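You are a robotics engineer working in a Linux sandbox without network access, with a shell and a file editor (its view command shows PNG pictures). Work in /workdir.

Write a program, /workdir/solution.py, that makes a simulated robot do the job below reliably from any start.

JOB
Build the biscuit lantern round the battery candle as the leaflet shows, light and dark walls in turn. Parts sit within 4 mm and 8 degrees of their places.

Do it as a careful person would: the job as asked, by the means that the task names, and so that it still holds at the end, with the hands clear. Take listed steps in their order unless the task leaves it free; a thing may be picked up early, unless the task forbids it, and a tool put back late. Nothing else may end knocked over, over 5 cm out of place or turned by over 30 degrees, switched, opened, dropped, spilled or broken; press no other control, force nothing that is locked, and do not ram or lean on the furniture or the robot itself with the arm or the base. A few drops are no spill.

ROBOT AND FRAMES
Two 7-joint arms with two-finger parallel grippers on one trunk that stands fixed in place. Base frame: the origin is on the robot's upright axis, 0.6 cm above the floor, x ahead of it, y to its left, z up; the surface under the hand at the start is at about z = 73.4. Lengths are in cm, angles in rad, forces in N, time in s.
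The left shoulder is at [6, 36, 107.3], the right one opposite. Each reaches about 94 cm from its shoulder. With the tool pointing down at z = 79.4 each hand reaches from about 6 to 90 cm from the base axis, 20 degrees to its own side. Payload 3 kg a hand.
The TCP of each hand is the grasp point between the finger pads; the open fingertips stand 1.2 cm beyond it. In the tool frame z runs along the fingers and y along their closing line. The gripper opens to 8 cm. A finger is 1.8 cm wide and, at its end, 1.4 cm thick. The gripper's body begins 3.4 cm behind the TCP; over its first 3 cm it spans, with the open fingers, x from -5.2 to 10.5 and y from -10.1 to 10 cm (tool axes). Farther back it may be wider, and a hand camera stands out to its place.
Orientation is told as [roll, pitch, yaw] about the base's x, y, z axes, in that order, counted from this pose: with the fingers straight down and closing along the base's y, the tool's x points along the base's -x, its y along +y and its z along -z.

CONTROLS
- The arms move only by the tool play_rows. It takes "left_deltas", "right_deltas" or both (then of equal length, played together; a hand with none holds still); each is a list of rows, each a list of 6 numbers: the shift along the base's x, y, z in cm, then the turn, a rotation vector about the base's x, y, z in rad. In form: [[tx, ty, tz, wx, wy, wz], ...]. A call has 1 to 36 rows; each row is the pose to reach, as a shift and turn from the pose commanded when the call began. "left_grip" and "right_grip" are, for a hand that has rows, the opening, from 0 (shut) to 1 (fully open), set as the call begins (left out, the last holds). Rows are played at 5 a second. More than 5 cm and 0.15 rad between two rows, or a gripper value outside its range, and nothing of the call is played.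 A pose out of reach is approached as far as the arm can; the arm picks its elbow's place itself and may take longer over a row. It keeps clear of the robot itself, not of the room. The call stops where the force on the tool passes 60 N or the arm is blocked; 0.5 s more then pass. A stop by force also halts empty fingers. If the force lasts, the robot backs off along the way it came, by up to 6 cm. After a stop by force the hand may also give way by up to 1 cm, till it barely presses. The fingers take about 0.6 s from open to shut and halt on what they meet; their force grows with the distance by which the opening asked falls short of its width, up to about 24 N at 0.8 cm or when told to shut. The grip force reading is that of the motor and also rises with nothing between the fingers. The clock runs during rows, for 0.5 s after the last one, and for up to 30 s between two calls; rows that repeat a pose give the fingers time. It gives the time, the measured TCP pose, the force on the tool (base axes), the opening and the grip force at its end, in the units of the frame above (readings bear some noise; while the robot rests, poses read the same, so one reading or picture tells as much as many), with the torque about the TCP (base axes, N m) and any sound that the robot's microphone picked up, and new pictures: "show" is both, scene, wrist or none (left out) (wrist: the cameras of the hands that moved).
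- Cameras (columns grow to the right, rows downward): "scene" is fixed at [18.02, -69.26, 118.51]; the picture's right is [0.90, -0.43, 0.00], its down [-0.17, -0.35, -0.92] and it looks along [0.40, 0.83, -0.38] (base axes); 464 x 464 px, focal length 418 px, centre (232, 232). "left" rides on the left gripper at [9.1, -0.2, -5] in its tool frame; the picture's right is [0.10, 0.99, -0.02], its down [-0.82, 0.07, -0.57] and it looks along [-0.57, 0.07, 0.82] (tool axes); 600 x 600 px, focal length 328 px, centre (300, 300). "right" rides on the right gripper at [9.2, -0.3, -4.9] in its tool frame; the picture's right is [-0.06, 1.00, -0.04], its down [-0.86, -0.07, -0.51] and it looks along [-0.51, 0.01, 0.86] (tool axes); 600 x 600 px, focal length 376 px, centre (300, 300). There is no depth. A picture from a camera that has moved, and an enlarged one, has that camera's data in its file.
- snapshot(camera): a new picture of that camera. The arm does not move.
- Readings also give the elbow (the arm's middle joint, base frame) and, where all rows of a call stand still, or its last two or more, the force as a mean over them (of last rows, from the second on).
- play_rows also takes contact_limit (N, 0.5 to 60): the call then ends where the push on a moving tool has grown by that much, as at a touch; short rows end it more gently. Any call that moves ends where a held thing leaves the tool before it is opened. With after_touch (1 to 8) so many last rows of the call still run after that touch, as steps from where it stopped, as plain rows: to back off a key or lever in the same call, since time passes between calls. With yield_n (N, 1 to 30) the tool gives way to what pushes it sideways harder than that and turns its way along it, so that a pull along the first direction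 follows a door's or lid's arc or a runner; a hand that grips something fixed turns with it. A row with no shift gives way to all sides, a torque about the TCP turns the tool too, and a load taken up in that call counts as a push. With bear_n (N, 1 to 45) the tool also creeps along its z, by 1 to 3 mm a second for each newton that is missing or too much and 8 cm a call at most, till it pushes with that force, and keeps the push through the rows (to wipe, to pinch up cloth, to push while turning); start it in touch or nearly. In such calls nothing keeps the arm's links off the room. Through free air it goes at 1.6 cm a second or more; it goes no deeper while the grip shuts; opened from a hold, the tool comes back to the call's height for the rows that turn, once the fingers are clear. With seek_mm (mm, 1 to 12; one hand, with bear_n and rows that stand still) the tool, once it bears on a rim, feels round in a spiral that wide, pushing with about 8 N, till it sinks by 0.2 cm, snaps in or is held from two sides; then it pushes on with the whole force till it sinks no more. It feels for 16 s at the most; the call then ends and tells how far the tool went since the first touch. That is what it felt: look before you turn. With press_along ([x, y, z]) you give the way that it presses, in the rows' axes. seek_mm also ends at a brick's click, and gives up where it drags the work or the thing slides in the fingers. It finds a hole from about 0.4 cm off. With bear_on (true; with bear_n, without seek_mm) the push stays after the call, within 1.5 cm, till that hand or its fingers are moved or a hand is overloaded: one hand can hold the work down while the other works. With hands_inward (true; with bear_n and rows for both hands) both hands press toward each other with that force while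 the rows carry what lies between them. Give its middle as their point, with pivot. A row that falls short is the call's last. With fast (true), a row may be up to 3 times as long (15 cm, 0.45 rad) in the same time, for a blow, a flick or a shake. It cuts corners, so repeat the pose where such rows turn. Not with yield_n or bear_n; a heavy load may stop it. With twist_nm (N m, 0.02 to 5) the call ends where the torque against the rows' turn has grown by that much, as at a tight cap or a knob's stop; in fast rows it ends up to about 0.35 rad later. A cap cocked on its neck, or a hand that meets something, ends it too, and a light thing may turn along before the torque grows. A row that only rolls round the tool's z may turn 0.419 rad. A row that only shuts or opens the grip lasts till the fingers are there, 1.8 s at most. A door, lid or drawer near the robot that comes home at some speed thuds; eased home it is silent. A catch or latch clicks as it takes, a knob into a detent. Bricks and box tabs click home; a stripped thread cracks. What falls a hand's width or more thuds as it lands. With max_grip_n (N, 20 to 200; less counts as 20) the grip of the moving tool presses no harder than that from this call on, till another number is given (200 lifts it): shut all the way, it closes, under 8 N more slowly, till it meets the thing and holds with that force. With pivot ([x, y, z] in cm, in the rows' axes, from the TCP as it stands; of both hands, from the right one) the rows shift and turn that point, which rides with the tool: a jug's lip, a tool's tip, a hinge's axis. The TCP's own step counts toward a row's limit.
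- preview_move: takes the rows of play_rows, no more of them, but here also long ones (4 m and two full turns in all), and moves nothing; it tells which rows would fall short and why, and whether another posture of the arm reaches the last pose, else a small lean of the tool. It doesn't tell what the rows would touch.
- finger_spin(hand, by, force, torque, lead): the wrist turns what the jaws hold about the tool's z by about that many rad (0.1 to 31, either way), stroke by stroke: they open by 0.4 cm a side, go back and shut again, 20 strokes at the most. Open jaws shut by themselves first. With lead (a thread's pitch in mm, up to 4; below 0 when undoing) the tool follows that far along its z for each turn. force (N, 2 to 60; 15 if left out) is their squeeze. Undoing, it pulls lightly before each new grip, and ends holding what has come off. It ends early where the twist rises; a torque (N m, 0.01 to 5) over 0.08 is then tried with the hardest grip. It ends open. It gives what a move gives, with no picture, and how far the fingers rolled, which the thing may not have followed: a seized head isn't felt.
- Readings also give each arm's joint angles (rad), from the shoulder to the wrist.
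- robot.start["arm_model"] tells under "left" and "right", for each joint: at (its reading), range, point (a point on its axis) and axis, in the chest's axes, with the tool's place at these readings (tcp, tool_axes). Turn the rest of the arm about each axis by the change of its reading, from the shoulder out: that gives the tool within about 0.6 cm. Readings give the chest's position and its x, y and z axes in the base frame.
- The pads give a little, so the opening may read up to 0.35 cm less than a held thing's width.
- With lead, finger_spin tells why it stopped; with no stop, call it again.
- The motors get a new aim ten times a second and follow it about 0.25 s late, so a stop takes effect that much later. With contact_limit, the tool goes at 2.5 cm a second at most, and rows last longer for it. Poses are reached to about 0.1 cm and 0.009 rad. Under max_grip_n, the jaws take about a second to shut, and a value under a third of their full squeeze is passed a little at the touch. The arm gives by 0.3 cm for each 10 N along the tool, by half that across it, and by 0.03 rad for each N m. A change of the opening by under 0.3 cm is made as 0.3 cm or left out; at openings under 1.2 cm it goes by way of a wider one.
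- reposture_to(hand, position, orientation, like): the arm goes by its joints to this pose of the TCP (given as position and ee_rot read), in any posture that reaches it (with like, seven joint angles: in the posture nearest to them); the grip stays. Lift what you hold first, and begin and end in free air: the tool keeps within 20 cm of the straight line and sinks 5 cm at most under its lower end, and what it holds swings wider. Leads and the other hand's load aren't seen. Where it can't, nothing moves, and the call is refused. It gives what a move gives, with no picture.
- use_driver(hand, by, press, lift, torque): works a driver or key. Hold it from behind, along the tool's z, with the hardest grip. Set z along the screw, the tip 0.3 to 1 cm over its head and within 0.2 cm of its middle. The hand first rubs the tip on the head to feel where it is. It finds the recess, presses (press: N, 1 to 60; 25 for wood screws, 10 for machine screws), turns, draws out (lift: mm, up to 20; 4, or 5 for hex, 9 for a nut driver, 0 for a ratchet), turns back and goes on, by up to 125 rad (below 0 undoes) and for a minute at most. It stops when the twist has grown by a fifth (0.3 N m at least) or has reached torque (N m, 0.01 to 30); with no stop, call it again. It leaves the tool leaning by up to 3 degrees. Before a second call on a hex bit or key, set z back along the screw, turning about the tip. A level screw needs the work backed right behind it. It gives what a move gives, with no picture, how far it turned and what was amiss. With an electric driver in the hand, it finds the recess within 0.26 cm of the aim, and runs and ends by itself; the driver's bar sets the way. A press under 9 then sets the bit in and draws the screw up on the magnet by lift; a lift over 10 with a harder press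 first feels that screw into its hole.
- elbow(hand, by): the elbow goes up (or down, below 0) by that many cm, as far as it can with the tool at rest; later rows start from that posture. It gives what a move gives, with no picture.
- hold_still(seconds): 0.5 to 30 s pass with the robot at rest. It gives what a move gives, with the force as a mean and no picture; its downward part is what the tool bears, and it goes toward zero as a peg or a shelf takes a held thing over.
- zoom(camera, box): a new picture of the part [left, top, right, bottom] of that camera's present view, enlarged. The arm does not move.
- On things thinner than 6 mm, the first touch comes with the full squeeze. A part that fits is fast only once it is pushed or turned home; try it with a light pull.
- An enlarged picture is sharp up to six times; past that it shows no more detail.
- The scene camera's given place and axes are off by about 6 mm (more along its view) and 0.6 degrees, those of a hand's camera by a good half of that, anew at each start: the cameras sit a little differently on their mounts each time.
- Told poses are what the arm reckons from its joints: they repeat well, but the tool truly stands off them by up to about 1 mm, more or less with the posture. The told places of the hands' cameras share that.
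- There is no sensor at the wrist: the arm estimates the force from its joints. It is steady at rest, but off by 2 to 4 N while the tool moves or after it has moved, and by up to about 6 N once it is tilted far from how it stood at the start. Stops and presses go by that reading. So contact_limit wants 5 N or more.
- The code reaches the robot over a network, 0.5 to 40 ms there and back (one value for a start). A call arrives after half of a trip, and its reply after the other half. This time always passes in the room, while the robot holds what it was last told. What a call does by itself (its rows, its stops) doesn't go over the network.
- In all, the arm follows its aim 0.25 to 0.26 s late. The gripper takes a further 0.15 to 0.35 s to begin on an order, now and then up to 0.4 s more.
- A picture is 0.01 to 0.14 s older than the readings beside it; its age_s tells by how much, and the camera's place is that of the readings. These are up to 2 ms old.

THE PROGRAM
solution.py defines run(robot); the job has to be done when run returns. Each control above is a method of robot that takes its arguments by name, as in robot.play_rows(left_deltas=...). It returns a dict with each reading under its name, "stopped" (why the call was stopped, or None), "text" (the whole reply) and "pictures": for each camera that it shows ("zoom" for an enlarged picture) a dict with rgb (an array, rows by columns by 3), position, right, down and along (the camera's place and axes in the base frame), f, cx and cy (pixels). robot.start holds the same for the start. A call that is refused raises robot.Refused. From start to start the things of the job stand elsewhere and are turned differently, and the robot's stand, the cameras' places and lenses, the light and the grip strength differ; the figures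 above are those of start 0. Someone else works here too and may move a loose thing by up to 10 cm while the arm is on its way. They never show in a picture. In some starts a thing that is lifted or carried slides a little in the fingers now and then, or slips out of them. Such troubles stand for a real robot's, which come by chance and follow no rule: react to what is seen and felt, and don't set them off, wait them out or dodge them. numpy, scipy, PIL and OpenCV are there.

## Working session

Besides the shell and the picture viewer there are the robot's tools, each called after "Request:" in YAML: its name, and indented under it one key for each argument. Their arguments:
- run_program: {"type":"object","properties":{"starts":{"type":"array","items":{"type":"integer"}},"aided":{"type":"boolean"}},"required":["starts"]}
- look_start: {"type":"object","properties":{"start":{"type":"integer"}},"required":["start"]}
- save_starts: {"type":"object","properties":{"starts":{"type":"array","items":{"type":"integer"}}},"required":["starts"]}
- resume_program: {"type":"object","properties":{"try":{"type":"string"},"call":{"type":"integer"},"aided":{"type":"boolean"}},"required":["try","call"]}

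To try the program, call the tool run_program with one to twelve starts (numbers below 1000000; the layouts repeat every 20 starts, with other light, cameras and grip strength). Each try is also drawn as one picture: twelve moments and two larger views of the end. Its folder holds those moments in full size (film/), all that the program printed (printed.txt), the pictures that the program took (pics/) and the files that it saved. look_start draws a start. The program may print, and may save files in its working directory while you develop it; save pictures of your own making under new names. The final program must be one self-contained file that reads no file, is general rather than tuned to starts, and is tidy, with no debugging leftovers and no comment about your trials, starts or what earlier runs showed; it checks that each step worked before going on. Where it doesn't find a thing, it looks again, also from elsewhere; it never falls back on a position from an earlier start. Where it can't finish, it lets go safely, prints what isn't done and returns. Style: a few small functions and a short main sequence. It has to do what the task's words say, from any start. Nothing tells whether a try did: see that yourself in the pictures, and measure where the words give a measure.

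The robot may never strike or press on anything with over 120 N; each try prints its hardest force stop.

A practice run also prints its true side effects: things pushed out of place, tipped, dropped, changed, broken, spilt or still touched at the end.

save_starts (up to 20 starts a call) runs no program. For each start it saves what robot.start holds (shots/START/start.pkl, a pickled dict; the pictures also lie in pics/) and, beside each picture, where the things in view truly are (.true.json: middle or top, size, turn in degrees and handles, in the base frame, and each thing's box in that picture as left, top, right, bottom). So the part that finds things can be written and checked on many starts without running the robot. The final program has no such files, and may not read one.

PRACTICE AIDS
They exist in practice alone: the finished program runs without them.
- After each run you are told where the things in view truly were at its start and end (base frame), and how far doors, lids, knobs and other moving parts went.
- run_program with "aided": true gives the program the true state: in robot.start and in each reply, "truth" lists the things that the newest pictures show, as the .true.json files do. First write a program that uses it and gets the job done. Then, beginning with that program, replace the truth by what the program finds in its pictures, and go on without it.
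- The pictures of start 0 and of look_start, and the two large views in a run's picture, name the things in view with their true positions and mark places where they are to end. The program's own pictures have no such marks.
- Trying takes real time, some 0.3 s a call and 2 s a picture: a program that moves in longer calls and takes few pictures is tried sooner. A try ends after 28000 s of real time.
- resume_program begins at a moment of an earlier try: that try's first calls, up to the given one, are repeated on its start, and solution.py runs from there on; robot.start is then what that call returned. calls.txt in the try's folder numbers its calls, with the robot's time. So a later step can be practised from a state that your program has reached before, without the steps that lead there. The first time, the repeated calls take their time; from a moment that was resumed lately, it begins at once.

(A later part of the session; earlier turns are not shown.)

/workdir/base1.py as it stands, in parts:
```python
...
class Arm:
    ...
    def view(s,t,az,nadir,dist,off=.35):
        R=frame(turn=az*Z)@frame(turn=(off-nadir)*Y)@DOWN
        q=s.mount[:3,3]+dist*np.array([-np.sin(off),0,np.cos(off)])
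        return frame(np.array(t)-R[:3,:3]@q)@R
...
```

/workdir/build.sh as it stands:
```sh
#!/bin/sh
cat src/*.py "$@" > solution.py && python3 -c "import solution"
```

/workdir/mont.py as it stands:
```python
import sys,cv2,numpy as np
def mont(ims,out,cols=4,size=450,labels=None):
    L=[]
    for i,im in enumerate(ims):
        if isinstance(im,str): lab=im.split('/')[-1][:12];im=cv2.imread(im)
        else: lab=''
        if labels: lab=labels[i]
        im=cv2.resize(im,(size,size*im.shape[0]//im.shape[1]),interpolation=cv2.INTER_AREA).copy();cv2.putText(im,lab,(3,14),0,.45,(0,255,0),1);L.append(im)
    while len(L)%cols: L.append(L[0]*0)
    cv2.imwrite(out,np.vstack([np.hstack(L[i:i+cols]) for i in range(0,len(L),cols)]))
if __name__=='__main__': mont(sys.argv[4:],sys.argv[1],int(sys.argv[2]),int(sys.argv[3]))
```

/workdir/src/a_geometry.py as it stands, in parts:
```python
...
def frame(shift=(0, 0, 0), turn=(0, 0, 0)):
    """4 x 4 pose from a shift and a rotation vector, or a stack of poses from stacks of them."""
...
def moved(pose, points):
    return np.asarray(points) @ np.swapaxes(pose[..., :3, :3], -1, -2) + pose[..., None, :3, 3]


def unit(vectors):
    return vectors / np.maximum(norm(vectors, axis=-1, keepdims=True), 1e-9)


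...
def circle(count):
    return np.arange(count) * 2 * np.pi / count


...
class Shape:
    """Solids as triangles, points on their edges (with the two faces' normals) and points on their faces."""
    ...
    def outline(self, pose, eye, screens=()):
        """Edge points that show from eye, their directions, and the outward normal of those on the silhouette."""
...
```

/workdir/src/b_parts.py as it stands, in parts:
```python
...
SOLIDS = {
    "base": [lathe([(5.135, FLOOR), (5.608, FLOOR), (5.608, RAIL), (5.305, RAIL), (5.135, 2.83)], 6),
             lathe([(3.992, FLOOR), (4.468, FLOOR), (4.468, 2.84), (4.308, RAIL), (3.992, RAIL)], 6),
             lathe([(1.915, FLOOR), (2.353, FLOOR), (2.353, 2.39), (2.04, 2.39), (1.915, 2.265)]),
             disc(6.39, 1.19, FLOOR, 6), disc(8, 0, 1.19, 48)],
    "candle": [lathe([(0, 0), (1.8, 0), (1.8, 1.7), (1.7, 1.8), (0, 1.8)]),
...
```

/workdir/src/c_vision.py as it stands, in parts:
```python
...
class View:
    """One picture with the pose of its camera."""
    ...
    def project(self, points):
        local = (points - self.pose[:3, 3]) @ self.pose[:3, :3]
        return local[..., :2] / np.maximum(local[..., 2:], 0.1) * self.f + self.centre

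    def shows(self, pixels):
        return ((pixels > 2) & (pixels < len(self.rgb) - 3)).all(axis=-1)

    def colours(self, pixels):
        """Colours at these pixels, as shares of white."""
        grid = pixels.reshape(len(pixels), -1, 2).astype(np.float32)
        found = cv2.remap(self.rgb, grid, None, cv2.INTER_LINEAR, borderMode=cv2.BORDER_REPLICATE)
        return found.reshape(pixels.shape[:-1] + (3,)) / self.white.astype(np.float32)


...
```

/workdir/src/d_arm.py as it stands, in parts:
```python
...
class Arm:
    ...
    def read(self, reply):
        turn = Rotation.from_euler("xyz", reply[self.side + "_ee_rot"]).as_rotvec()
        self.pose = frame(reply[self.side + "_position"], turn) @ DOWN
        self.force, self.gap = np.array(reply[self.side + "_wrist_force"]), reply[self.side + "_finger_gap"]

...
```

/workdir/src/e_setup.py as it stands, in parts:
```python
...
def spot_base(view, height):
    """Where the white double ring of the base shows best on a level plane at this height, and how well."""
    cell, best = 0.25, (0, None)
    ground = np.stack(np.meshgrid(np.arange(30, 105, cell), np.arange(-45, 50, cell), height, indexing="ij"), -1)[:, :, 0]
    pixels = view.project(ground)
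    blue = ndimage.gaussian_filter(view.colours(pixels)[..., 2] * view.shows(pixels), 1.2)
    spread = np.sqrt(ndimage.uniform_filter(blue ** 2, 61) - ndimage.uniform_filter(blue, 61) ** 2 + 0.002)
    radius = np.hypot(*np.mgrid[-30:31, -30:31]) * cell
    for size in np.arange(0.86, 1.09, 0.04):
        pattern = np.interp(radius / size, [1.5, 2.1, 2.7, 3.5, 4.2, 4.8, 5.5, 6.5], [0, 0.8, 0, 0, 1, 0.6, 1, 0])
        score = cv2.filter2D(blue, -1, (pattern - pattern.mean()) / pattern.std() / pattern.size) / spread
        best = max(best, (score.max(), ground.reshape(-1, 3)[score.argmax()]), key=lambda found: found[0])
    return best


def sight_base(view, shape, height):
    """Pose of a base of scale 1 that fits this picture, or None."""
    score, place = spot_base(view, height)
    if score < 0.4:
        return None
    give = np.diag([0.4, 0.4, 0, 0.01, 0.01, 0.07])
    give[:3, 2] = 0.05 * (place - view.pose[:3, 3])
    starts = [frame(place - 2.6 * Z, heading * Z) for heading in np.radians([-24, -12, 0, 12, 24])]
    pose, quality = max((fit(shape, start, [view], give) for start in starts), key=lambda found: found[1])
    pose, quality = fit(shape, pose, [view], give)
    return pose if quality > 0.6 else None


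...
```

View /workdir/v/a.jpg

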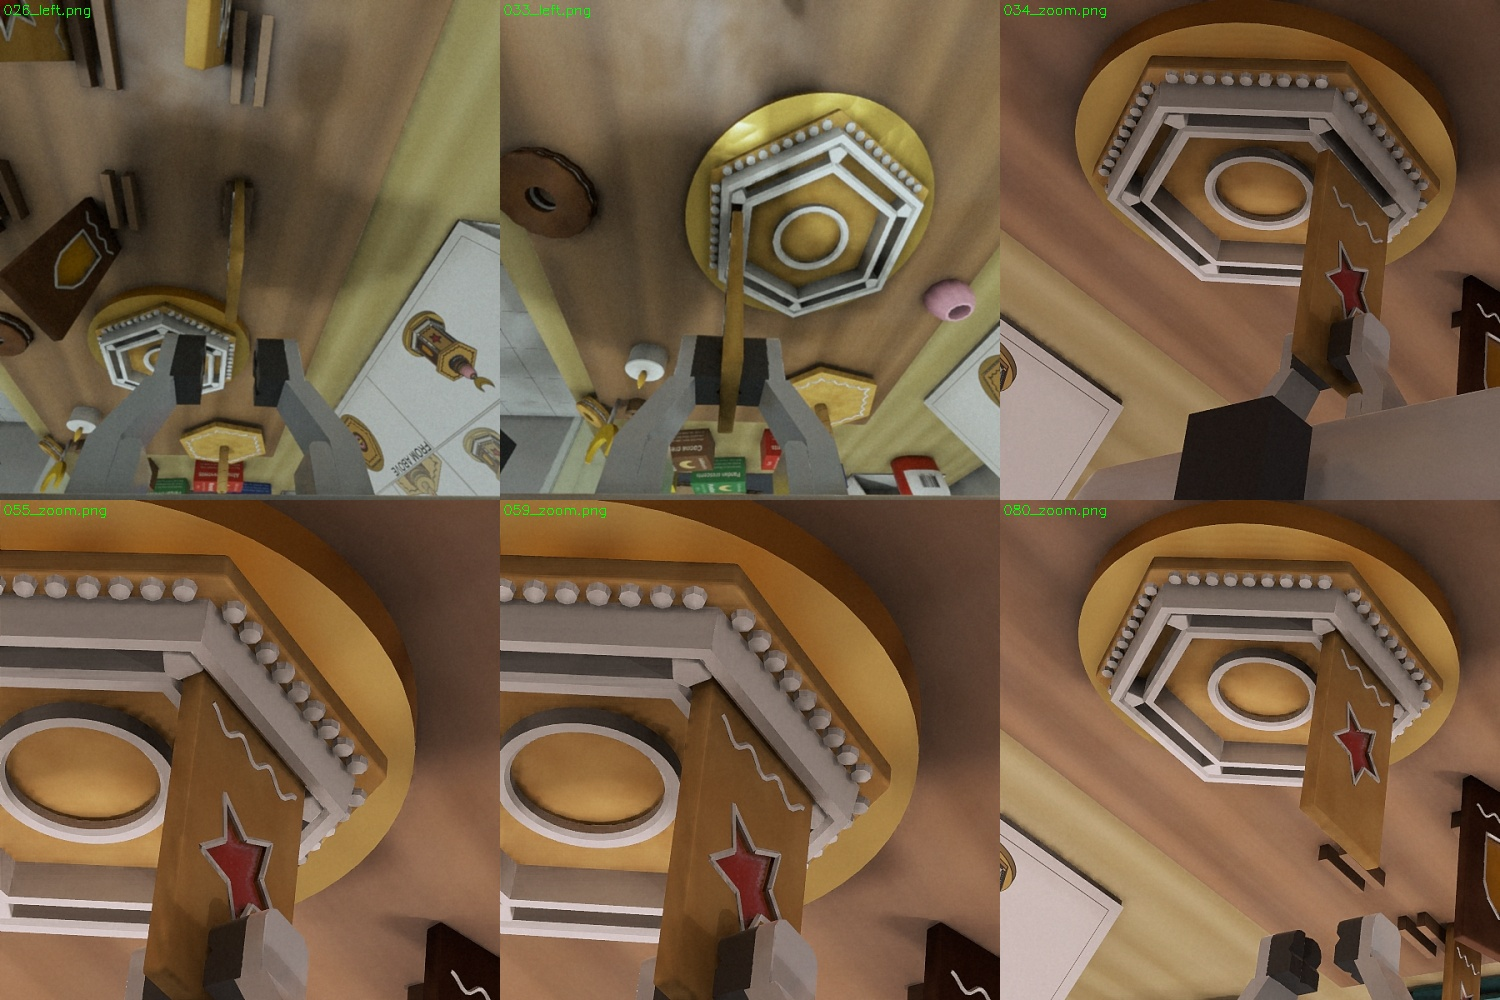

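```bash
cd /workdir; python3 - <<'E'
s=open('src/e_setup.py').read()
s=s.replace("np.arange(0.86, 1.09, 0.04)","np.arange(0.84, 1.13, 0.02)").replace("cell, best = 0.25, (0, None)","cell, best = 0.25, (0, None, 1)")
s=s.replace("ground.reshape(-1, 3)[score.argmax()]),","ground.reshape(-1, 3)[score.argmax()], size),")
s=s.replace("""    score, place = spot_base(view, height)
    if score < 0.4:
        return None
""","""    score, place, size = spot_base(view, height)
    if score < 0.4:
        return None
    place = view.pose[:3, 3] + (place - view.pose[:3, 3]) / size
""").replace("0.05 * (place","0.03 * (place")
open('src/e_setup.py','w').write(s)
E
./build.sh dev/collect.py; cat > data.py <<'E'
import glob,pickle,sys,time
exec(''.join(open(f).read() for f in sorted(glob.glob('src/*.py'))))
from mont import mont
np.set_printoptions(precision=2,suppress=True,linewidth=170)
NAMES={'battery candle':'candle','star wall':'star wall','arch wall':'arch wall','lantern roof':'roof','large ring biscuit':'large ring','small ring biscuit':'small ring','meringue dome':'dome','crescent topper':'crescent'}
def sets(): return sorted(glob.glob('runs/00[68]_start1??/log.pkl'),key=lambda f:f[-11:])
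def load(f):
    d=pickle.load(open(f,'rb'));d['name']=f[-11:-8]
    for l in d['log']: l['view']=View(l,l['tool']@d['mount'][l['side']])
    T=[]
    for t in d['truth']:
        if t['name'] in NAMES and not any(norm(np.array(t['centre'])-u['centre'])<1 for u in T):
            t['kind']=NAMES[t['name']];t['pose']=frame(np.array(t['centre'])-t['size'][2]/2*Z,np.radians(t['yaw'])*Z);T.append(t)
    d['parts']=T
    return d
def draw(v,items,z=1,col=(0,255,0)):
    im=cv2.resize(v.rgb[...,::-1].astype(np.uint8),None,fx=z,fy=z,interpolation=cv2.INTER_CUBIC)
    for sh,T in items:
        P,_,_=sh.outline(T,v.pose[:3,3])
        for u in (v.project(moved(T,P))+.5)*z-.5:
            if abs(u).max()<3000: cv2.circle(im,tuple((u*16).astype(int).tolist()),12,col,-1,cv2.LINE_AA,4)
    return im
E
cat > t4.py <<'E'
from data import *
sh={k:Shape(*v) for k,v in SOLIDS.items()}
def tone(c): c=np.log(c+.02);return np.stack([c[...,1],c[...,0]-c[...,1],c[...,1]-c[...,2]],-1)
R={}
for f in sets():
    d=load(f);B,s=d['B'],d['s'];V=[l['view'] for l in d['log'] if l['tag']=='survey'];C={};wh=[]
    print(d['name'],[sight_base(l['view'],sh['base'],77.4) is not None for l in d['log'] if l['tag']=='cal'].count(True),[(moved(inv(B),[t['centre']])[0],t['size']) for t in d['truth'] if t['name']=='leaflet'][:1])
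    k=sh['base'].skin;P=moved(B,k[(k[:,6]<2)&(k[:,5]>.9),:3]*s)
    for v in V:
        u=v.project(P);u=u[v.shows(u)];c=v.colours(u)*180;v.white=c[c.sum(1)>np.median(c.sum(1))].mean(0);wh.append(v.white.astype(int).tolist())
        for t in d['parts']:
            if t['tilt']: continue
            k=sh[t['kind']].skin;Q=moved(t['pose'],k[:,:3]*s);N=k[:,3:6]@t['pose'][:3,:3].T
            ok=(np.sum(N*unit(v.pose[:3,3]-Q),1)>.3)&v.shows(v.project(Q))
            for nm,m in (('top',N[:,2]>.6),('side',N[:,2]<.6)):
                if (ok&m).sum()>10: C.setdefault(t['kind']+' '+nm,[]).append(np.median(tone(v.colours(v.project(Q[ok&m]))),0))
        g=np.random.rand(500,3)
        for nm,Q in (('board',(g*[30,56,0]+[-17,-28,0])*s),('table',(g*[2,56,0]+[-23,-28,-1.2])*s),('floor',(g*[2,2,0]+[-1,-1,1.8])*s)):
            u=v.project(moved(B,Q));u=u[v.shows(u)]
            if len(u)>20: C.setdefault(nm,[]).append(np.median(tone(v.colours(u)),0))
    if d['name'] in('100','104'): print(wh)
    for k,c in C.items(): R.setdefault(k,[]).append((np.median(c,0),np.median(abs(c-np.median(c,0)),0)*1.5))
for k,r in sorted(R.items()): r=np.array(r);print(k.ljust(16),r[:,0].mean(0),'between',r[:,0].std(0),'within',r[:,1].mean(0))
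E
python3 t4.py
```

```text
100 12 [(array([32.02, -5.01, 12.08]), [42.0, 19.3, 26.5])]
[[189, 186, 181], [199, 196, 192], [194, 191, 185], [192, 189, 184], [185, 191, 176], [180, 186, 172], [183, 189, 174], [153, 158, 146]]
103 12 [(array([31.12,  1.34, 11.96]), [42.0, 19.3, 26.5])]
104 10 [(array([28.87,  6.26, 12.05]), [42.0, 19.3, 26.5])]
[[209, 200, 197], [203, 195, 191], [199, 191, 188], [197, 189, 185], [238, 240, 230], [211, 214, 205], [221, 222, 213], [231, 233, 224]]
107 12 [(array([ 30.6 , -12.5 ,  11.99]), [42.0, 19.3, 26.5])]
109 11 [(array([ 30.17, -13.13,  12.08]), [42.0, 19.3, 26.5])]
111 11 [(array([28.55,  2.22, 12.1 ]), [42.0, 19.3, 26.5])]
115 12 [(array([31.32, -4.77, 12.05]), [42.0, 19.3, 26.5])]
arch wall side   [-2.02  0.48  0.53] between [0.06 0.05 0.08] within [0.22 0.06 0.08]
arch wall top    [-1.26  0.38  0.37] between [0.06 0.03 0.05] within [0.15 0.03 0.05]
board            [-0.79  0.24  0.3 ] between [0.03 0.03 0.03] within [0.06 0.01 0.02]
candle side      [-0.89  0.11  0.13] between [0.16 0.04 0.03] within [0.09 0.04 0.03]
candle top       [-0.14  0.02  0.02] between [0.14 0.01 0.01] within [0.08 0.01 0.01]
crescent side    [-0.8   0.24  1.22] between [0.1  0.03 0.14] within [0.17 0.03 0.26]
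crescent top     [-0.54  0.2   1.24] between [0.09 0.03 0.14] within [0.22 0.03 0.19]
dome side        [-0.98  0.35 -0.06] between [0.13 0.02 0.03] within [0.16 0.02 0.02]
dome top         [-0.56  0.3  -0.07] between [0.12 0.01 0.03] within [0.13 0.03 0.01]
floor            [-0.32  0.21  0.61] between [0.02 0.02 0.04] within [0.03 0.01 0.06]
large ring side  [-1.84  0.38  0.32] between [0.19 0.1  0.04] within [0.29 0.09 0.09]
large ring top   [-1.3   0.42  0.39] between [0.1  0.04 0.04] within [0.05 0.01 0.03]
roof side        [-0.7   0.26  0.57] between [0.04 0.03 0.06] within [0.12 0.02 0.11]
roof top         [-0.39  0.23  0.64] between [0.02 0.03 0.06] within [0.04 0.01 0.06]
small ring side  [-1.33  0.28  0.59] between [0.17 0.03 0.07] within [0.18 0.03 0.12]
small ring top   [-0.34  0.22  0.63] between [0.03 0.03 0.03] within [0.05 0.01 0.07]
star wall side   [-1.14  0.31  0.69] between [0.05 0.04 0.07] within [0.15 0.02 0.07]
star wall top    [-0.33  0.21  0.55] between [0.02 0.02 0.05] within [0.07 0.02 0.05]
table            [-0.52  0.22  0.3 ] between [0.11 0.07 0.09] within [0.1  0.02 0.04]
```

Request:
run_program:
  starts: [101,105,106,108,110,113,114,116,117,118]
  aided: true

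```text
start 101: the program ran to its end; ended at 147 s after 92 calls; force stops 0; side effects: none; picture: runs/008_start101/film.png
truly, at the start (base frame, cm): battery candle middle [79.8, 9.3, 77.7], turned -36.0 degrees; star wall middle [59.9, 33.1, 80.3], turned 85.0 degrees; arch wall middle [66.7, 43.7, 80.3], turned 85.0 degrees; star wall middle [63.7, 37.2, 80.3], turned 80.0 degrees; arch wall middle [55.3, 41.1, 80.3], turned 107.0 degrees; star wall middle [70.2, 44.2, 80.3], turned 81.0 degrees; arch wall middle [73.5, 35.8, 80.3], turned 94.0 degrees; lantern roof middle [79.9, -3.2, 79.2], turned -10.0 degrees; large ring biscuit middle [64.8, 1.9, 76.6], turned 51.0 degrees; small ring biscuit middle [52.5, 9.4, 76.6], turned 43.0 degrees; meringue dome middle [51.4, 15.8, 77.1], turned -40.0 degrees; crescent topper middle [54.9, -9.5, 79.0], turned -3.0 degrees; cookie pack middle [62.3, -18.0, 76.7], turned -96.0 degrees; cookie pack middle [78.4, -19.5, 76.7], turned -97.0 degrees; lantern base middle [69.0, 19.4, 77.4], turned -86.0 degrees; wooden parts board middle [67.0, 19.3, 76.1], turned -86.0 degrees
truly, at the end (base frame, cm): battery candle middle [79.8, 9.3, 77.7], turned -36.0 degrees; star wall middle [59.9, 33.1, 80.3], turned 85.0 degrees; arch wall middle [66.7, 43.7, 80.3], turned 85.0 degrees; star wall middle [63.7, 37.2, 80.3], turned 80.0 degrees; arch wall middle [55.3, 41.1, 80.3], turned 107.0 degrees; star wall middle [70.2, 44.2, 80.3], turned 81.0 degrees; arch wall middle [73.5, 35.8, 80.3], turned 94.0 degrees; lantern roof middle [79.9, -3.2, 79.2], turned -10.0 degrees; large ring biscuit middle [64.8, 1.9, 76.6], turned 51.0 degrees; small ring biscuit middle [52.5, 9.4, 76.6], turned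 43.0 degrees; meringue dome middle [51.4, 15.8, 77.1], turned -40.0 degrees; crescent topper middle [54.9, -9.5, 79.0], turned -3.0 degrees; cookie pack middle [55.3, -28.8, 77.3], turned -32.0 degrees; brown carton left bottom flap middle [59.4, -40.3, 75.8], turned to 0.0 degrees (shut 90.0, open 0.0); brown carton front bottom flap middle [57.6, -43.3, 75.2], turned to 0.0 degrees (shut 90.0, open 0.0); brown carton back bottom flap middle [51.2, -56.8, 76.1], turned to 0.0 degrees (shut 90.0, open 0.0)
truly, parts that move: brown carton front bottom flap turns from 90 (shut) to 0 (open) degrees: 0 at the start, 0 to 0 on the way, 0 at the end; brown carton left bottom flap turns from 90 (shut) to 0 (open) degrees: 0 at the start, 0 to 0 on the way, 0 at the end; brown carton left wall turns from 90 (shut) to 0 (open) degrees: 2 at the start, 2 to 2 on the way, 2 at the end; brown carton back bottom flap turns from 90 (shut) to 0 (open) degrees: 0 at the start, 0 to 0 on the way, 0 at the end
base [69.021 19.397 75.987  0.     0.     0.064] 15.860122320693426 [([69.0, 19.4, 77.4], 15.9, [76.0, 78.9])]
real 162.02719163894653

start 105: the program ran to its end; ended at 146 s after 92 calls; force stops 0; side effects: none; picture: runs/008_start105/film.png
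truly, at the start (base frame, cm): battery candle middle [46.2, -0.3, 75.6], turned -85.0 degrees; star wall middle [55.4, 23.2, 78.7], turned 104.0 degrees; arch wall middle [63.2, 24.6, 78.7], turned 100.0 degrees; star wall middle [72.5, 15.4, 78.7], turned -93.0 degrees; arch wall middle [63.2, 14.6, 78.7], turned 103.0 degrees; star wall middle [74.3, 23.4, 78.7], turned 89.0 degrees; arch wall middle [57.2, 16.3, 78.7], turned -93.0 degrees; lantern roof middle [71.3, -18.3, 77.7], turned -86.0 degrees; large ring biscuit middle [55.6, -29.3, 75.0], turned 58.0 degrees; small ring biscuit middle [47.2, -11.6, 75.1], turned 99.0 degrees; meringue dome middle [50.8, 26.3, 75.6], turned -88.0 degrees; crescent topper middle [49.3, -25.9, 77.4], turned 60.0 degrees; cookie pack middle [55.7, -37.5, 78.0], turned -99.0 degrees; lantern base middle [66.4, 0.3, 75.9], turned -93.0 degrees; wooden parts board middle [64.4, 0.4, 74.6], turned -93.0 degrees; cookie pack middle [71.6, -38.9, 75.1], turned -123.0 degrees
truly, at the end (base frame, cm): battery candle middle [46.2, -0.3, 75.6], turned -85.0 degrees; star wall middle [55.4, 23.2, 78.7], turned 104.0 degrees; arch wall middle [63.2, 24.6, 78.7], turned 100.0 degrees; star wall middle [72.5, 15.4, 78.7], turned -93.0 degrees; arch wall middle [63.2, 14.6, 78.7], turned 103.0 degrees; star wall middle [74.3, 23.4, 78.7], turned 89.0 degrees; arch wall middle [57.2, 16.3, 78.7], turned -93.0 degrees; lantern roof middle [71.3, -18.3, 77.7], turned -86.0 degrees; large ring biscuit middle [55.6, -29.3, 75.0], turned 58.0 degrees; small ring biscuit middle [47.2, -11.6, 75.1], turned 99.0 degrees; meringue dome middle [50.8, 26.3, 75.6], turned -88.0 degrees; crescent topper middle [49.3, -25.9, 77.4], turned 60.0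 degrees; cookie pack middle [55.7, -37.5, 78.0], turned -99.0 degrees; cookie pack middle [48.0, -48.9, 75.1], turned -86.0 degrees; cookie pack middle [61.1, -48.5, 75.1], turned -95.0 degrees; folded teal t-shirt middle [68.7, 49.3, 76.3], turned -92.0 degrees
truly, parts that move: brown carton left wall turns from 90 (shut) to 0 (open) degrees: 2 at the start, 2 to 2 on the way, 2 at the end; brown carton left bottom flap turns from 90 (shut) to 0 (open) degrees: 0 at the start, 0 to 0 on the way, 0 at the end
no base left 1.2 24 0
no base left -2.9 24 0
base [66.354  0.261 74.547  0.     0.    -0.056] 15.286561640378277 [([66.4, 0.3, 75.9], 15.3, [74.5, 77.4])]
real 158.04556918144226

start 106: the program ran to its end; ended at 146 s after 92 calls; force stops 0; side effects: none; picture: runs/008_start106/film.png
truly, at the start (base frame, cm): battery candle middle [82.7, -4.1, 77.6], turned 45.0 degrees; star wall middle [65.1, 9.9, 80.1], turned 93.0 degrees; arch wall middle [57.1, 20.0, 80.1], turned 85.0 degrees; star wall middle [74.3, 12.6, 80.1], turned -89.0 degrees; arch wall middle [57.1, 12.3, 80.1], turned 96.0 degrees; star wall middle [71.8, 20.5, 80.1], turned 92.0 degrees; arch wall middle [66.5, 20.8, 80.1], turned -89.0 degrees; lantern roof middle [77.5, -29.4, 79.0], turned 10.0 degrees; large ring biscuit middle [84.4, -14.7, 76.5], turned -75.0 degrees; small ring biscuit middle [50.8, -25.0, 76.2], turned 101.0 degrees; meringue dome middle [72.5, -17.4, 77.0], turned -114.0 degrees; crescent topper middle [54.3, -29.2, 78.8], turned 87.0 degrees; folded teal t-shirt middle [67.8, 46.2, 77.7], turned -87.0 degrees; folded teal t-shirt middle [68.5, 45.5, 75.7], turned -90.0 degrees; cookie pack middle [61.6, -41.6, 76.5],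 turned -101.0 degrees; lantern base middle [69.5, -2.9, 77.3], turned -89.0 degrees
truly, at the end (base frame, cm): battery candle middle [82.7, -4.1, 77.6], turned 45.0 degrees; star wall middle [65.1, 9.9, 80.1], turned 93.0 degrees; arch wall middle [57.1, 20.0, 80.1], turned 85.0 degrees; star wall middle [74.3, 12.6, 80.1], turned -89.0 degrees; arch wall middle [57.1, 12.3, 80.1], turned 96.0 degrees; star wall middle [71.8, 20.5, 80.1], turned 92.0 degrees; arch wall middle [66.5, 20.8, 80.1], turned -89.0 degrees; lantern roof middle [77.5, -29.4, 79.0], turned 10.0 degrees; large ring biscuit middle [84.4, -14.7, 76.5], turned -75.0 degrees; small ring biscuit middle [50.8, -25.0, 76.2], turned 101.0 degrees; meringue dome middle [72.5, -17.4, 77.0], turned -114.0 degrees; crescent topper middle [54.3, -29.2, 78.8], turned 87.0 degrees; cookie pack middle [61.6, -41.6, 76.5], turned -101.0 degrees; cookie pack middle [55.0, -53.3, 76.5], turned -85.0 degrees; folded teal t-shirt middle [67.8, 46.2, 77.7], turned -87.0 degrees; folded teal t-shirt middle [68.5, 45.5, 75.7], turned -90.0 degrees
base [69.46  -2.857 75.886  0.     0.     0.024] 15.162770482483381 [([69.5, -2.9, 77.3], 15.2, [75.9, 78.8])]
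real 160.70254516601562

start 108: the program ran to its end; ended at 144 s after 92 calls; force stops 0; side effects: none; picture: runs/008_start108/film.png
truly, at the start (base frame, cm): battery candle middle [85.4, 26.0, 77.0], turned 62.0 degrees; star wall middle [61.4, 33.4, 79.6], turned -105.0 degrees; arch wall middle [69.9, 29.3, 79.6], turned -81.0 degrees; star wall middle [72.7, 40.2, 79.6], turned -84.0 degrees; arch wall middle [77.0, 33.0, 79.6], turned 81.0 degrees; star wall middle [79.0, 40.3, 79.6], turned 91.0 degrees; arch wall middle [65.2, 39.7, 79.6], turned -86.0 degrees; lantern roof middle [76.3, -3.1, 78.5], turned 146.0 degrees; large ring biscuit middle [55.8, 29.5, 76.0], turned -175.0 degrees; small ring biscuit middle [64.0, -9.5, 76.0], turned 118.0 degrees; meringue dome middle [59.3, 39.3, 76.4], turned 84.0 degrees; crescent topper middle [60.4, -7.4, 78.3], turned 90.0 degrees; cookie pack middle [65.0, -21.6, 76.0], turned -87.0 degrees; cookie pack middle [59.4, -34.6, 76.0], turned -90.0 degrees; cookie pack middle [80.8, -21.8, 77.0], turned -141.0 degrees; cookie pack middle [73.2, -35.1, 77.0], turned -82.0 degrees
truly, at the end (base frame, cm): battery candle middle [85.4, 26.0, 77.0], turned 62.0 degrees; star wall middle [61.4, 33.4, 79.6], turned -105.0 degrees; arch wall middle [69.9, 29.3, 79.6], turned -81.0 degrees; star wall middle [72.7, 40.2, 79.6], turned -84.0 degrees; arch wall middle [77.0, 33.0, 79.6], turned 81.0 degrees; star wall middle [79.0, 40.3, 79.6], turned 91.0 degrees; arch wall middle [65.2, 39.7, 79.6], turned -86.0 degrees; lantern roof middle [76.3, -3.1, 78.5], turned 146.0 degrees; large ring biscuit middle [55.8, 29.5, 76.0], turned -175.0 degrees; small ring biscuit middle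 [64.0, -9.5, 76.0], turned 118.0 degrees; meringue dome middle [59.3, 39.3, 76.4], turned 84.0 degrees; crescent topper middle [60.4, -7.4, 78.3], turned 90.0 degrees; cookie pack middle [59.4, -34.6, 76.0], turned -90.0 degrees; brown carton left bottom flap middle [61.0, -47.8, 75.2], turned to 0.0 degrees (shut 90.0, open 0.0); brown carton front bottom flap middle [60.7, -51.3, 74.5], turned to 0.0 degrees (shut 90.0, open 0.0); cookie pack middle [65.0, -21.6, 76.0], turned -87.0 degrees
truly, parts that move: brown carton left bottom flap turns from 90 (shut) to 0 (open) degrees: 0 at the start, 0 to 0 on the way, 0 at the end; brown carton front bottom flap turns from 90 (shut) to 0 (open) degrees: 0 at the start, 0 to 0 on the way, 0 at the end; brown carton left wall turns from 90 (shut) to 0 (open) degrees: 2 at the start, 2 to 2 on the way, 2 at the end
base [74.112 15.94  75.425  0.     0.     0.021] 15.4949901554462 [([74.2, 16.0, 76.8], 15.5, [75.3, 78.2])]
real 155.3729453086853

start 110: the program ran to its end; ended at 148 s after 92 calls; force stops 0; side effects: none; picture: runs/008_start110/film.png
truly, at the start (base frame, cm): battery candle middle [59.7, 21.4, 77.4], turned -102.0 degrees; star wall middle [79.0, 17.0, 79.9], turned 89.0 degrees; arch wall middle [69.4, 27.3, 79.9], turned 70.0 degrees; star wall middle [62.8, 24.5, 79.9], turned -88.0 degrees; arch wall middle [64.1, 17.3, 79.9], turned 89.0 degrees; star wall middle [79.2, 25.2, 79.9], turned 89.0 degrees; arch wall middle [71.5, 17.2, 79.9], turned -91.0 degrees; lantern roof middle [83.1, -21.1, 78.9], turned -142.0 degrees; large ring biscuit middle [66.9, -16.3, 76.4], turned 8.0 degrees; small ring biscuit middle [64.4, -25.9, 76.4], turned -145.0 degrees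; meringue dome middle [54.1, -9.9, 76.3], turned -66.0 degrees; crescent topper middle [60.0, -20.8, 78.6], turned -73.0 degrees; cookie pack middle [61.9, -35.3, 78.9], turned -41.0 degrees; lantern base middle [73.6, 2.0, 77.2], turned -91.0 degrees; wooden parts board middle [71.7, 2.1, 75.9], turned -91.0 degrees; cookie pack middle [76.7, -34.8, 76.5], turned -118.0 degrees
truly, at the end (base frame, cm): battery candle middle [59.7, 21.4, 77.4], turned -102.0 degrees; star wall middle [79.0, 17.0, 79.9], turned 89.0 degrees; arch wall middle [69.4, 27.3, 79.9], turned 70.0 degrees; star wall middle [62.8, 24.5, 79.9], turned -88.0 degrees; arch wall middle [64.1, 17.3, 79.9], turned 89.0 degrees; star wall middle [79.2, 25.2, 79.9], turned 89.0 degrees; arch wall middle [71.5, 17.2, 79.9], turned -91.0 degrees; lantern roof middle [83.1, -21.1, 78.9], turned -142.0 degrees; large ring biscuit middle [66.9, -16.3, 76.4], turned 8.0 degrees; small ring biscuit middle [64.4, -25.9, 76.4], turned -145.0 degrees; meringue dome middle [54.1, -9.9, 76.3], turned -66.0 degrees; crescent topper middle [60.0, -20.8, 78.6], turned -73.0 degrees; cookie pack middle [61.9, -35.3, 78.9], turned -41.0 degrees; cookie pack middle [56.3, -45.2, 76.5], turned -107.0 degrees; cookie pack middle [72.3, -44.8, 77.3], turned 99.0 degrees; brown carton left bottom flap middle [58.1, -61.2, 75.7], turned to 0.0 degrees (shut 90.0, open 0.0)
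truly, parts that move: brown carton left bottom flap turns from 90 (shut) to 0 (open) degrees: 0 at the start, 0 to 0 on the way, 0 at the end; brown carton front bottom flap turns from 90 (shut) to 0 (open) degrees: 0 at the start, 0 to 0 on the way, 0 at the end
base [73.658  2.077 75.828  0.     0.    -0.019] 14.894668031415334 [([73.6, 2.0, 77.2], 14.9, [75.8, 78.6])]
real 163.22557973861694

start 113: the program ran to its end; ended at 144 s after 92 calls; force stops 0; side effects: none; picture: runs/008_start113/film.png
truly, at the start (base frame, cm): battery candle middle [53.3, 19.9, 76.1], turned 23.0 degrees; star wall middle [67.1, 22.2, 78.7], turned -101.0 degrees; arch wall middle [69.8, 27.3, 78.7], turned 83.0 degrees; star wall middle [76.6, 21.0, 78.7], turned -88.0 degrees; arch wall middle [60.8, 20.5, 78.7], turned 92.0 degrees; star wall middle [77.9, 28.5, 78.7], turned 100.0 degrees; arch wall middle [58.6, 31.2, 78.7], turned 87.0 degrees; lantern roof middle [80.1, -13.6, 77.6], turned -92.0 degrees; large ring biscuit middle [59.4, -10.6, 75.0], turned -9.0 degrees; small ring biscuit middle [52.7, -18.5, 74.7], turned -75.0 degrees; meringue dome middle [51.9, -7.9, 74.9], turned 162.0 degrees; crescent topper middle [56.0, -22.5, 77.3], turned 139.0 degrees; folded teal t-shirt middle [69.5, 53.9, 76.1], turned -87.0 degrees; folded teal t-shirt middle [70.1, 53.2, 74.1], turned -89.0 degrees
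truly, at the end (base frame, cm): battery candle middle [53.3, 19.9, 76.1], turned 23.0 degrees; star wall middle [67.1, 22.2, 78.7], turned -101.0 degrees; arch wall middle [69.8, 27.3, 78.7], turned 83.0 degrees; star wall middle [76.6, 21.0, 78.7], turned -88.0 degrees; arch wall middle [60.8, 20.5, 78.7], turned 92.0 degrees; star wall middle [77.9, 28.5, 78.7], turned 100.0 degrees; arch wall middle [58.6, 31.2, 78.7], turned 87.0 degrees; lantern roof middle [80.1, -13.6, 77.6], turned -92.0 degrees; large ring biscuit middle [59.4, -10.6, 75.0], turned -9.0 degrees; small ring biscuit middle [52.7, -18.5, 74.7], turned -75.0 degrees; meringue dome middle [51.9, -7.9, 74.9], turned 162.0 degrees; crescent topper middle [56.0, -22.5, 77.3], turned 139.0 degrees; cookie pack middle [57.7, -42.1, 75.0], turned -110.0 degrees; cookie pack middle [63.3, -34.0, 75.0], turned -110.0 degrees; cookie pack middle [71.0, -44.2, 75.0], turned -90.0 degrees; brown carton left bottom flap middle [59.6, -59.1, 74.2], turned to 0.0 degrees (shut 90.0, open 0.0)
truly, parts that move: brown carton left bottom flap turns from 90 (shut) to 0 (open) degrees: 0 at the start, 0 to 0 on the way, 0 at the end
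base [71.753  4.897 74.37   0.     0.     0.036] 15.773178572388426 [([71.8, 4.8, 75.8], 15.8, [74.3, 77.3])]
real 156.4162974357605

start 114: the program ran to its end; ended at 146 s after 92 calls; force stops 0; side effects: none; picture: runs/008_start114/film.png
truly, at the start (base frame, cm): battery candle middle [48.5, 19.1, 74.7], turned 68.0 degrees; star wall middle [56.6, 27.0, 78.2], turned 92.0 degrees; arch wall middle [66.1, 37.3, 78.2], turned 84.0 degrees; star wall middle [72.7, 30.3, 78.2], turned 97.0 degrees; arch wall middle [55.3, 36.8, 78.2], turned 98.0 degrees; star wall middle [69.4, 37.3, 78.2], turned 114.0 degrees; arch wall middle [65.4, 29.5, 78.2], turned 97.0 degrees; lantern roof middle [80.0, -5.9, 77.2], turned -47.0 degrees; large ring biscuit middle [59.9, 1.8, 74.8], turned 92.0 degrees; small ring biscuit middle [56.0, 11.2, 74.8], turned -139.0 degrees; meringue dome middle [49.8, 11.7, 74.1], turned -64.0 degrees; crescent topper middle [57.2, -12.8, 77.0], turned -139.0 degrees; folded teal t-shirt middle [63.4, 63.5, 76.0], turned -82.0 degrees; folded teal t-shirt middle [64.1, 62.9, 74.0], turned -85.0 degrees; cookie pack middle [64.0, -24.8, 75.9], turned 36.0 degrees; cookie pack middle [58.8, -35.7, 77.5], turned -70.0 degrees
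truly, at the end (base frame, cm): battery candle middle [48.5, 19.1, 74.7], turned 68.0 degrees; star wall middle [56.6, 27.0, 78.2], turned 92.0 degrees; arch wall middle [66.1, 37.3, 78.2], turned 84.0 degrees; star wall middle [72.7, 30.3, 78.2], turned 97.0 degrees; arch wall middle [55.3, 36.8, 78.2], turned 98.0 degrees; star wall middle [69.4, 37.3, 78.2], turned 114.0 degrees; arch wall middle [65.4, 29.5, 78.2], turned 97.0 degrees; lantern roof middle [80.0, -5.9, 77.2], turned -47.0 degrees; large ring biscuit middle [59.9, 1.8, 74.8], turned 92.0 degrees; small ring biscuit middle [56.0, 11.2, 74.8], turned -139.0 degrees; meringue dome middle [49.8, 11.7, 74.1], turned -64.0 degrees; crescent topper middle [57.2, -12.8, 77.0], turned -139.0 degrees; cookie pack middle [58.8, -35.7, 77.5], turned -70.0 degrees; cookie pack middle [64.0, -24.8, 75.9], turned 36.0 degrees; brown carton left bottom flap middle [57.1, -52.7, 74.1], turned to 0.0 degrees (shut 90.0, open 0.0); cookie pack middle [71.4, -34.5, 75.9], turned -61.0 degrees
truly, parts that move: brown carton left bottom flap turns from 90 (shut) to 0 (open) degrees: 0 at the start, 0 to 0 on the way, 0 at the end
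base [69.372 14.842 74.17   0.     0.     0.115] 14.783132194066575 [([69.4, 14.8, 75.6], 14.8, [74.2, 76.9])]
real 157.59726285934448

start 116: the program ran to its end; ended at 146 s after 92 calls; force stops 0; side effects: none; picture: runs/008_start116/film.png
truly, at the start (base frame, cm): battery candle middle [68.7, -1.6, 76.6], turned -129.0 degrees; star wall middle [64.8, 25.3, 79.1], turned -109.0 degrees; arch wall middle [76.7, 36.7, 79.1], turned 88.0 degrees; star wall middle [72.3, 25.7, 79.1], turned 82.0 degrees; arch wall middle [60.7, 35.5, 79.1], turned -107.0 degrees; star wall middle [69.0, 36.4, 79.1], turned 73.0 degrees; arch wall middle [78.1, 26.9, 79.1], turned 88.0 degrees; lantern roof middle [77.4, -14.9, 78.1], turned 112.0 degrees; large ring biscuit middle [59.7, 0.9, 75.5], turned 15.0 degrees; small ring biscuit middle [63.1, -8.1, 75.5], turned -38.0 degrees; meringue dome middle [61.5, -18.6, 75.4], turned -113.0 degrees; crescent topper middle [54.2, -12.5, 77.8], turned 93.0 degrees; cookie pack middle [62.1, -27.9, 75.7], turned -96.0 degrees; cookie pack middle [77.7, -28.8, 77.9], turned -98.0 degrees; cookie pack middle [55.2, -34.8, 75.7], turned -131.0 degrees; cookie pack middle [66.8, -39.0, 75.7], turned -92.0 degrees
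truly, at the end (base frame, cm): battery candle middle [68.7, -1.6, 76.6], turned -129.0 degrees; star wall middle [64.8, 25.3, 79.1], turned -109.0 degrees; arch wall middle [76.7, 36.7, 79.1], turned 88.0 degrees; star wall middle [72.3, 25.7, 79.1], turned 82.0 degrees; arch wall middle [60.7, 35.5, 79.1], turned -107.0 degrees; star wall middle [69.0, 36.4, 79.1], turned 73.0 degrees; arch wall middle [78.1, 26.9, 79.1], turned 88.0 degrees; lantern roof middle [77.4, -14.9, 78.1], turned 112.0 degrees; large ring biscuit middle [59.7, 0.9, 75.5], turned 15.0 degrees; small ring biscuit middle [63.1, -8.1, 75.5], turned -38.0 degrees; meringue dome middle [61.5, -18.6, 75.4], turned -113.0 degrees; crescent topper middle [54.2, -12.5, 77.8], turned 93.0 degrees; cookie pack middle [55.2, -34.8, 75.7], turned -131.0 degrees; cookie pack middle [62.1, -27.9, 75.7], turned -96.0 degrees; cookie pack middle [66.8, -39.0, 75.7], turned -92.0 degrees; brown carton left bottom flap middle [59.6, -51.9, 74.8], turned to 0.0 degrees (shut 90.0, open 0.0)
truly, parts that move: brown carton front bottom flap turns from 90 (shut) to 0 (open) degrees: 0 at the start, 0 to 0 on the way, 0 at the end; brown carton left bottom flap turns from 90 (shut) to 0 (open) degrees: 0 at the start, 0 to 0 on the way, 0 at the end
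no base left 1.2 24 0
base [72.217 11.691 74.92   0.     0.    -0.043] 15.223487228623215 [([72.2, 11.7, 76.3], 15.2, [74.9, 77.8])]
real 157.18869376182556

start 117: the program ran to its end; ended at 145 s after 92 calls; force stops 0; side effects: none; picture: runs/008_start117/film.png
truly, at the start (base frame, cm): battery candle middle [58.8, 11.3, 77.9], turned 25.0 degrees; star wall middle [67.2, 11.6, 80.5], turned -95.0 degrees; arch wall middle [73.9, 20.6, 80.5], turned 72.0 degrees; star wall middle [84.4, 7.9, 80.5], turned 72.0 degrees; arch wall middle [75.1, 10.8, 80.5], turned 85.0 degrees; star wall middle [82.0, 20.0, 80.5], turned 94.0 degrees; arch wall middle [69.6, 19.2, 80.5], turned -110.0 degrees; lantern roof middle [82.8, -22.5, 79.4], turned -36.0 degrees; large ring biscuit middle [87.1, -12.7, 76.8], turned -156.0 degrees; small ring biscuit middle [71.6, -24.8, 76.8], turned 12.0 degrees; meringue dome middle [71.8, 7.2, 77.2], turned -44.0 degrees; crescent topper middle [60.5, -29.2, 79.1], turned -31.0 degrees; cookie pack middle [61.0, -43.7, 76.8], turned -82.0 degrees; folded teal t-shirt middle [80.1, 43.4, 77.9], turned -94.0 degrees; lantern base middle [76.1, -5.5, 77.6], turned -95.0 degrees; wooden parts board middle [74.1, -5.3, 76.2], turned -95.0 degrees
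truly, at the end (base frame, cm): battery candle middle [58.8, 11.3, 77.9], turned 25.0 degrees; star wall middle [67.2, 11.6, 80.5], turned -95.0 degrees; arch wall middle [73.9, 20.6, 80.5], turned 72.0 degrees; star wall middle [84.4, 7.9, 80.5], turned 72.0 degrees; arch wall middle [75.1, 10.8, 80.5], turned 85.0 degrees; star wall middle [82.0, 20.0, 80.5], turned 94.0 degrees; arch wall middle [69.6, 19.2, 80.5], turned -110.0 degrees; lantern roof middle [82.8, -22.5, 79.4], turned -36.0 degrees; large ring biscuit middle [87.1, -12.7, 76.8], turned -156.0 degrees; small ring biscuit middle [71.6, -24.8, 76.8], turned 12.0 degrees; meringue dome middle [71.8, 7.2, 77.2], turned -44.0 degrees; crescent topper middle [60.5, -29.2, 79.1], turned -31.0 degrees; cookie pack middle [61.0, -43.7, 76.8], turned -82.0 degrees; cookie pack middle [57.1, -52.9, 76.8], turned -92.0 degrees; cookie pack middle [69.0, -54.0, 76.8], turned -97.0 degrees; cookie pack middle [77.6, -44.7, 76.8], turned -121.0 degrees
truly, parts that move: brown carton left bottom flap turns from 90 (shut) to 0 (open) degrees: 0 at the start, 0 to 0 on the way, 0 at the end
base [76.108 -5.453 76.16   0.     0.    -0.093] 15.932775727349421 [([76.1, -5.5, 77.6], 15.9, [76.1, 79.1])]
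real 160.01100277900696

start 118: the program ran to its end; ended at 143 s after 92 calls; force stops 0; side effects: none; picture: runs/008_start118/film.png
truly, at the start (base frame, cm): battery candle middle [49.7, -12.8, 75.7], turned 178.0 degrees; star wall middle [72.7, 19.1, 78.9], turned 90.0 degrees; arch wall middle [66.6, 28.3, 78.9], turned 92.0 degrees; star wall middle [57.4, 18.7, 78.9], turned 97.0 degrees; arch wall middle [65.2, 21.0, 78.9], turned 100.0 degrees; star wall middle [71.7, 28.7, 78.9], turned 86.0 degrees; arch wall middle [56.4, 28.6, 78.9], turned 79.0 degrees; lantern roof middle [77.9, -16.9, 77.8], turned -39.0 degrees; large ring biscuit middle [53.8, -2.9, 75.2], turned 98.0 degrees; small ring biscuit middle [50.6, -25.3, 74.8], turned 39.0 degrees; meringue dome middle [56.1, -14.7, 75.7], turned -64.0 degrees; crescent topper middle [53.7, -22.2, 77.6], turned -30.0 degrees; cookie pack middle [58.2, -36.1, 77.6], turned -80.0 degrees; cookie pack middle [54.8, -46.9, 76.1], turned 96.0 degrees; cookie pack middle [69.5, -43.9, 77.6], turned -83.0 degrees; cookie pack middle [76.1, -35.4, 75.3], turned -91.0 degrees
truly, at the end (base frame, cm): battery candle middle [49.7, -12.8, 75.7], turned 178.0 degrees; star wall middle [72.7, 19.1, 78.9], turned 90.0 degrees; arch wall middle [66.6, 28.3, 78.9], turned 92.0 degrees; star wall middle [57.4, 18.7, 78.9], turned 97.0 degrees; arch wall middle [65.2, 21.0, 78.9], turned 100.0 degrees; star wall middle [71.7, 28.7, 78.9], turned 86.0 degrees; arch wall middle [56.4, 28.6, 78.9], turned 79.0 degrees; lantern roof middle [77.9, -16.9, 77.8], turned -39.0 degrees; large ring biscuit middle [53.8, -2.9, 75.2], turned 98.0 degrees; small ring biscuit middle [50.6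, -25.3, 74.8], turned 39.0 degrees; meringue dome middle [56.1, -14.7, 75.7], turned -64.0 degrees; crescent topper middle [53.7, -22.2, 77.6], turned -30.0 degrees; cookie pack middle [58.2, -36.1, 77.6], turned -80.0 degrees; cookie pack middle [54.8, -46.9, 76.1], turned 96.0 degrees; cookie pack middle [69.5, -43.9, 77.6], turned -83.0 degrees; folded teal t-shirt middle [67.8, 52.8, 76.3], turned -87.0 degrees
truly, parts that move: brown carton left wall turns from 90 (shut) to 0 (open) degrees: 2 at the start, 2 to 2 on the way, 2 at the end; brown carton left bottom flap turns from 90 (shut) to 0 (open) degrees: 0 at the start, 0 to 0 on the way, 0 at the end
base [69.79   3.767 74.569  0.     0.     0.032] 15.721730981672396 [([69.8, 3.8, 76.1], 15.7, [74.6, 77.5])]
real 153.5505828857422
```

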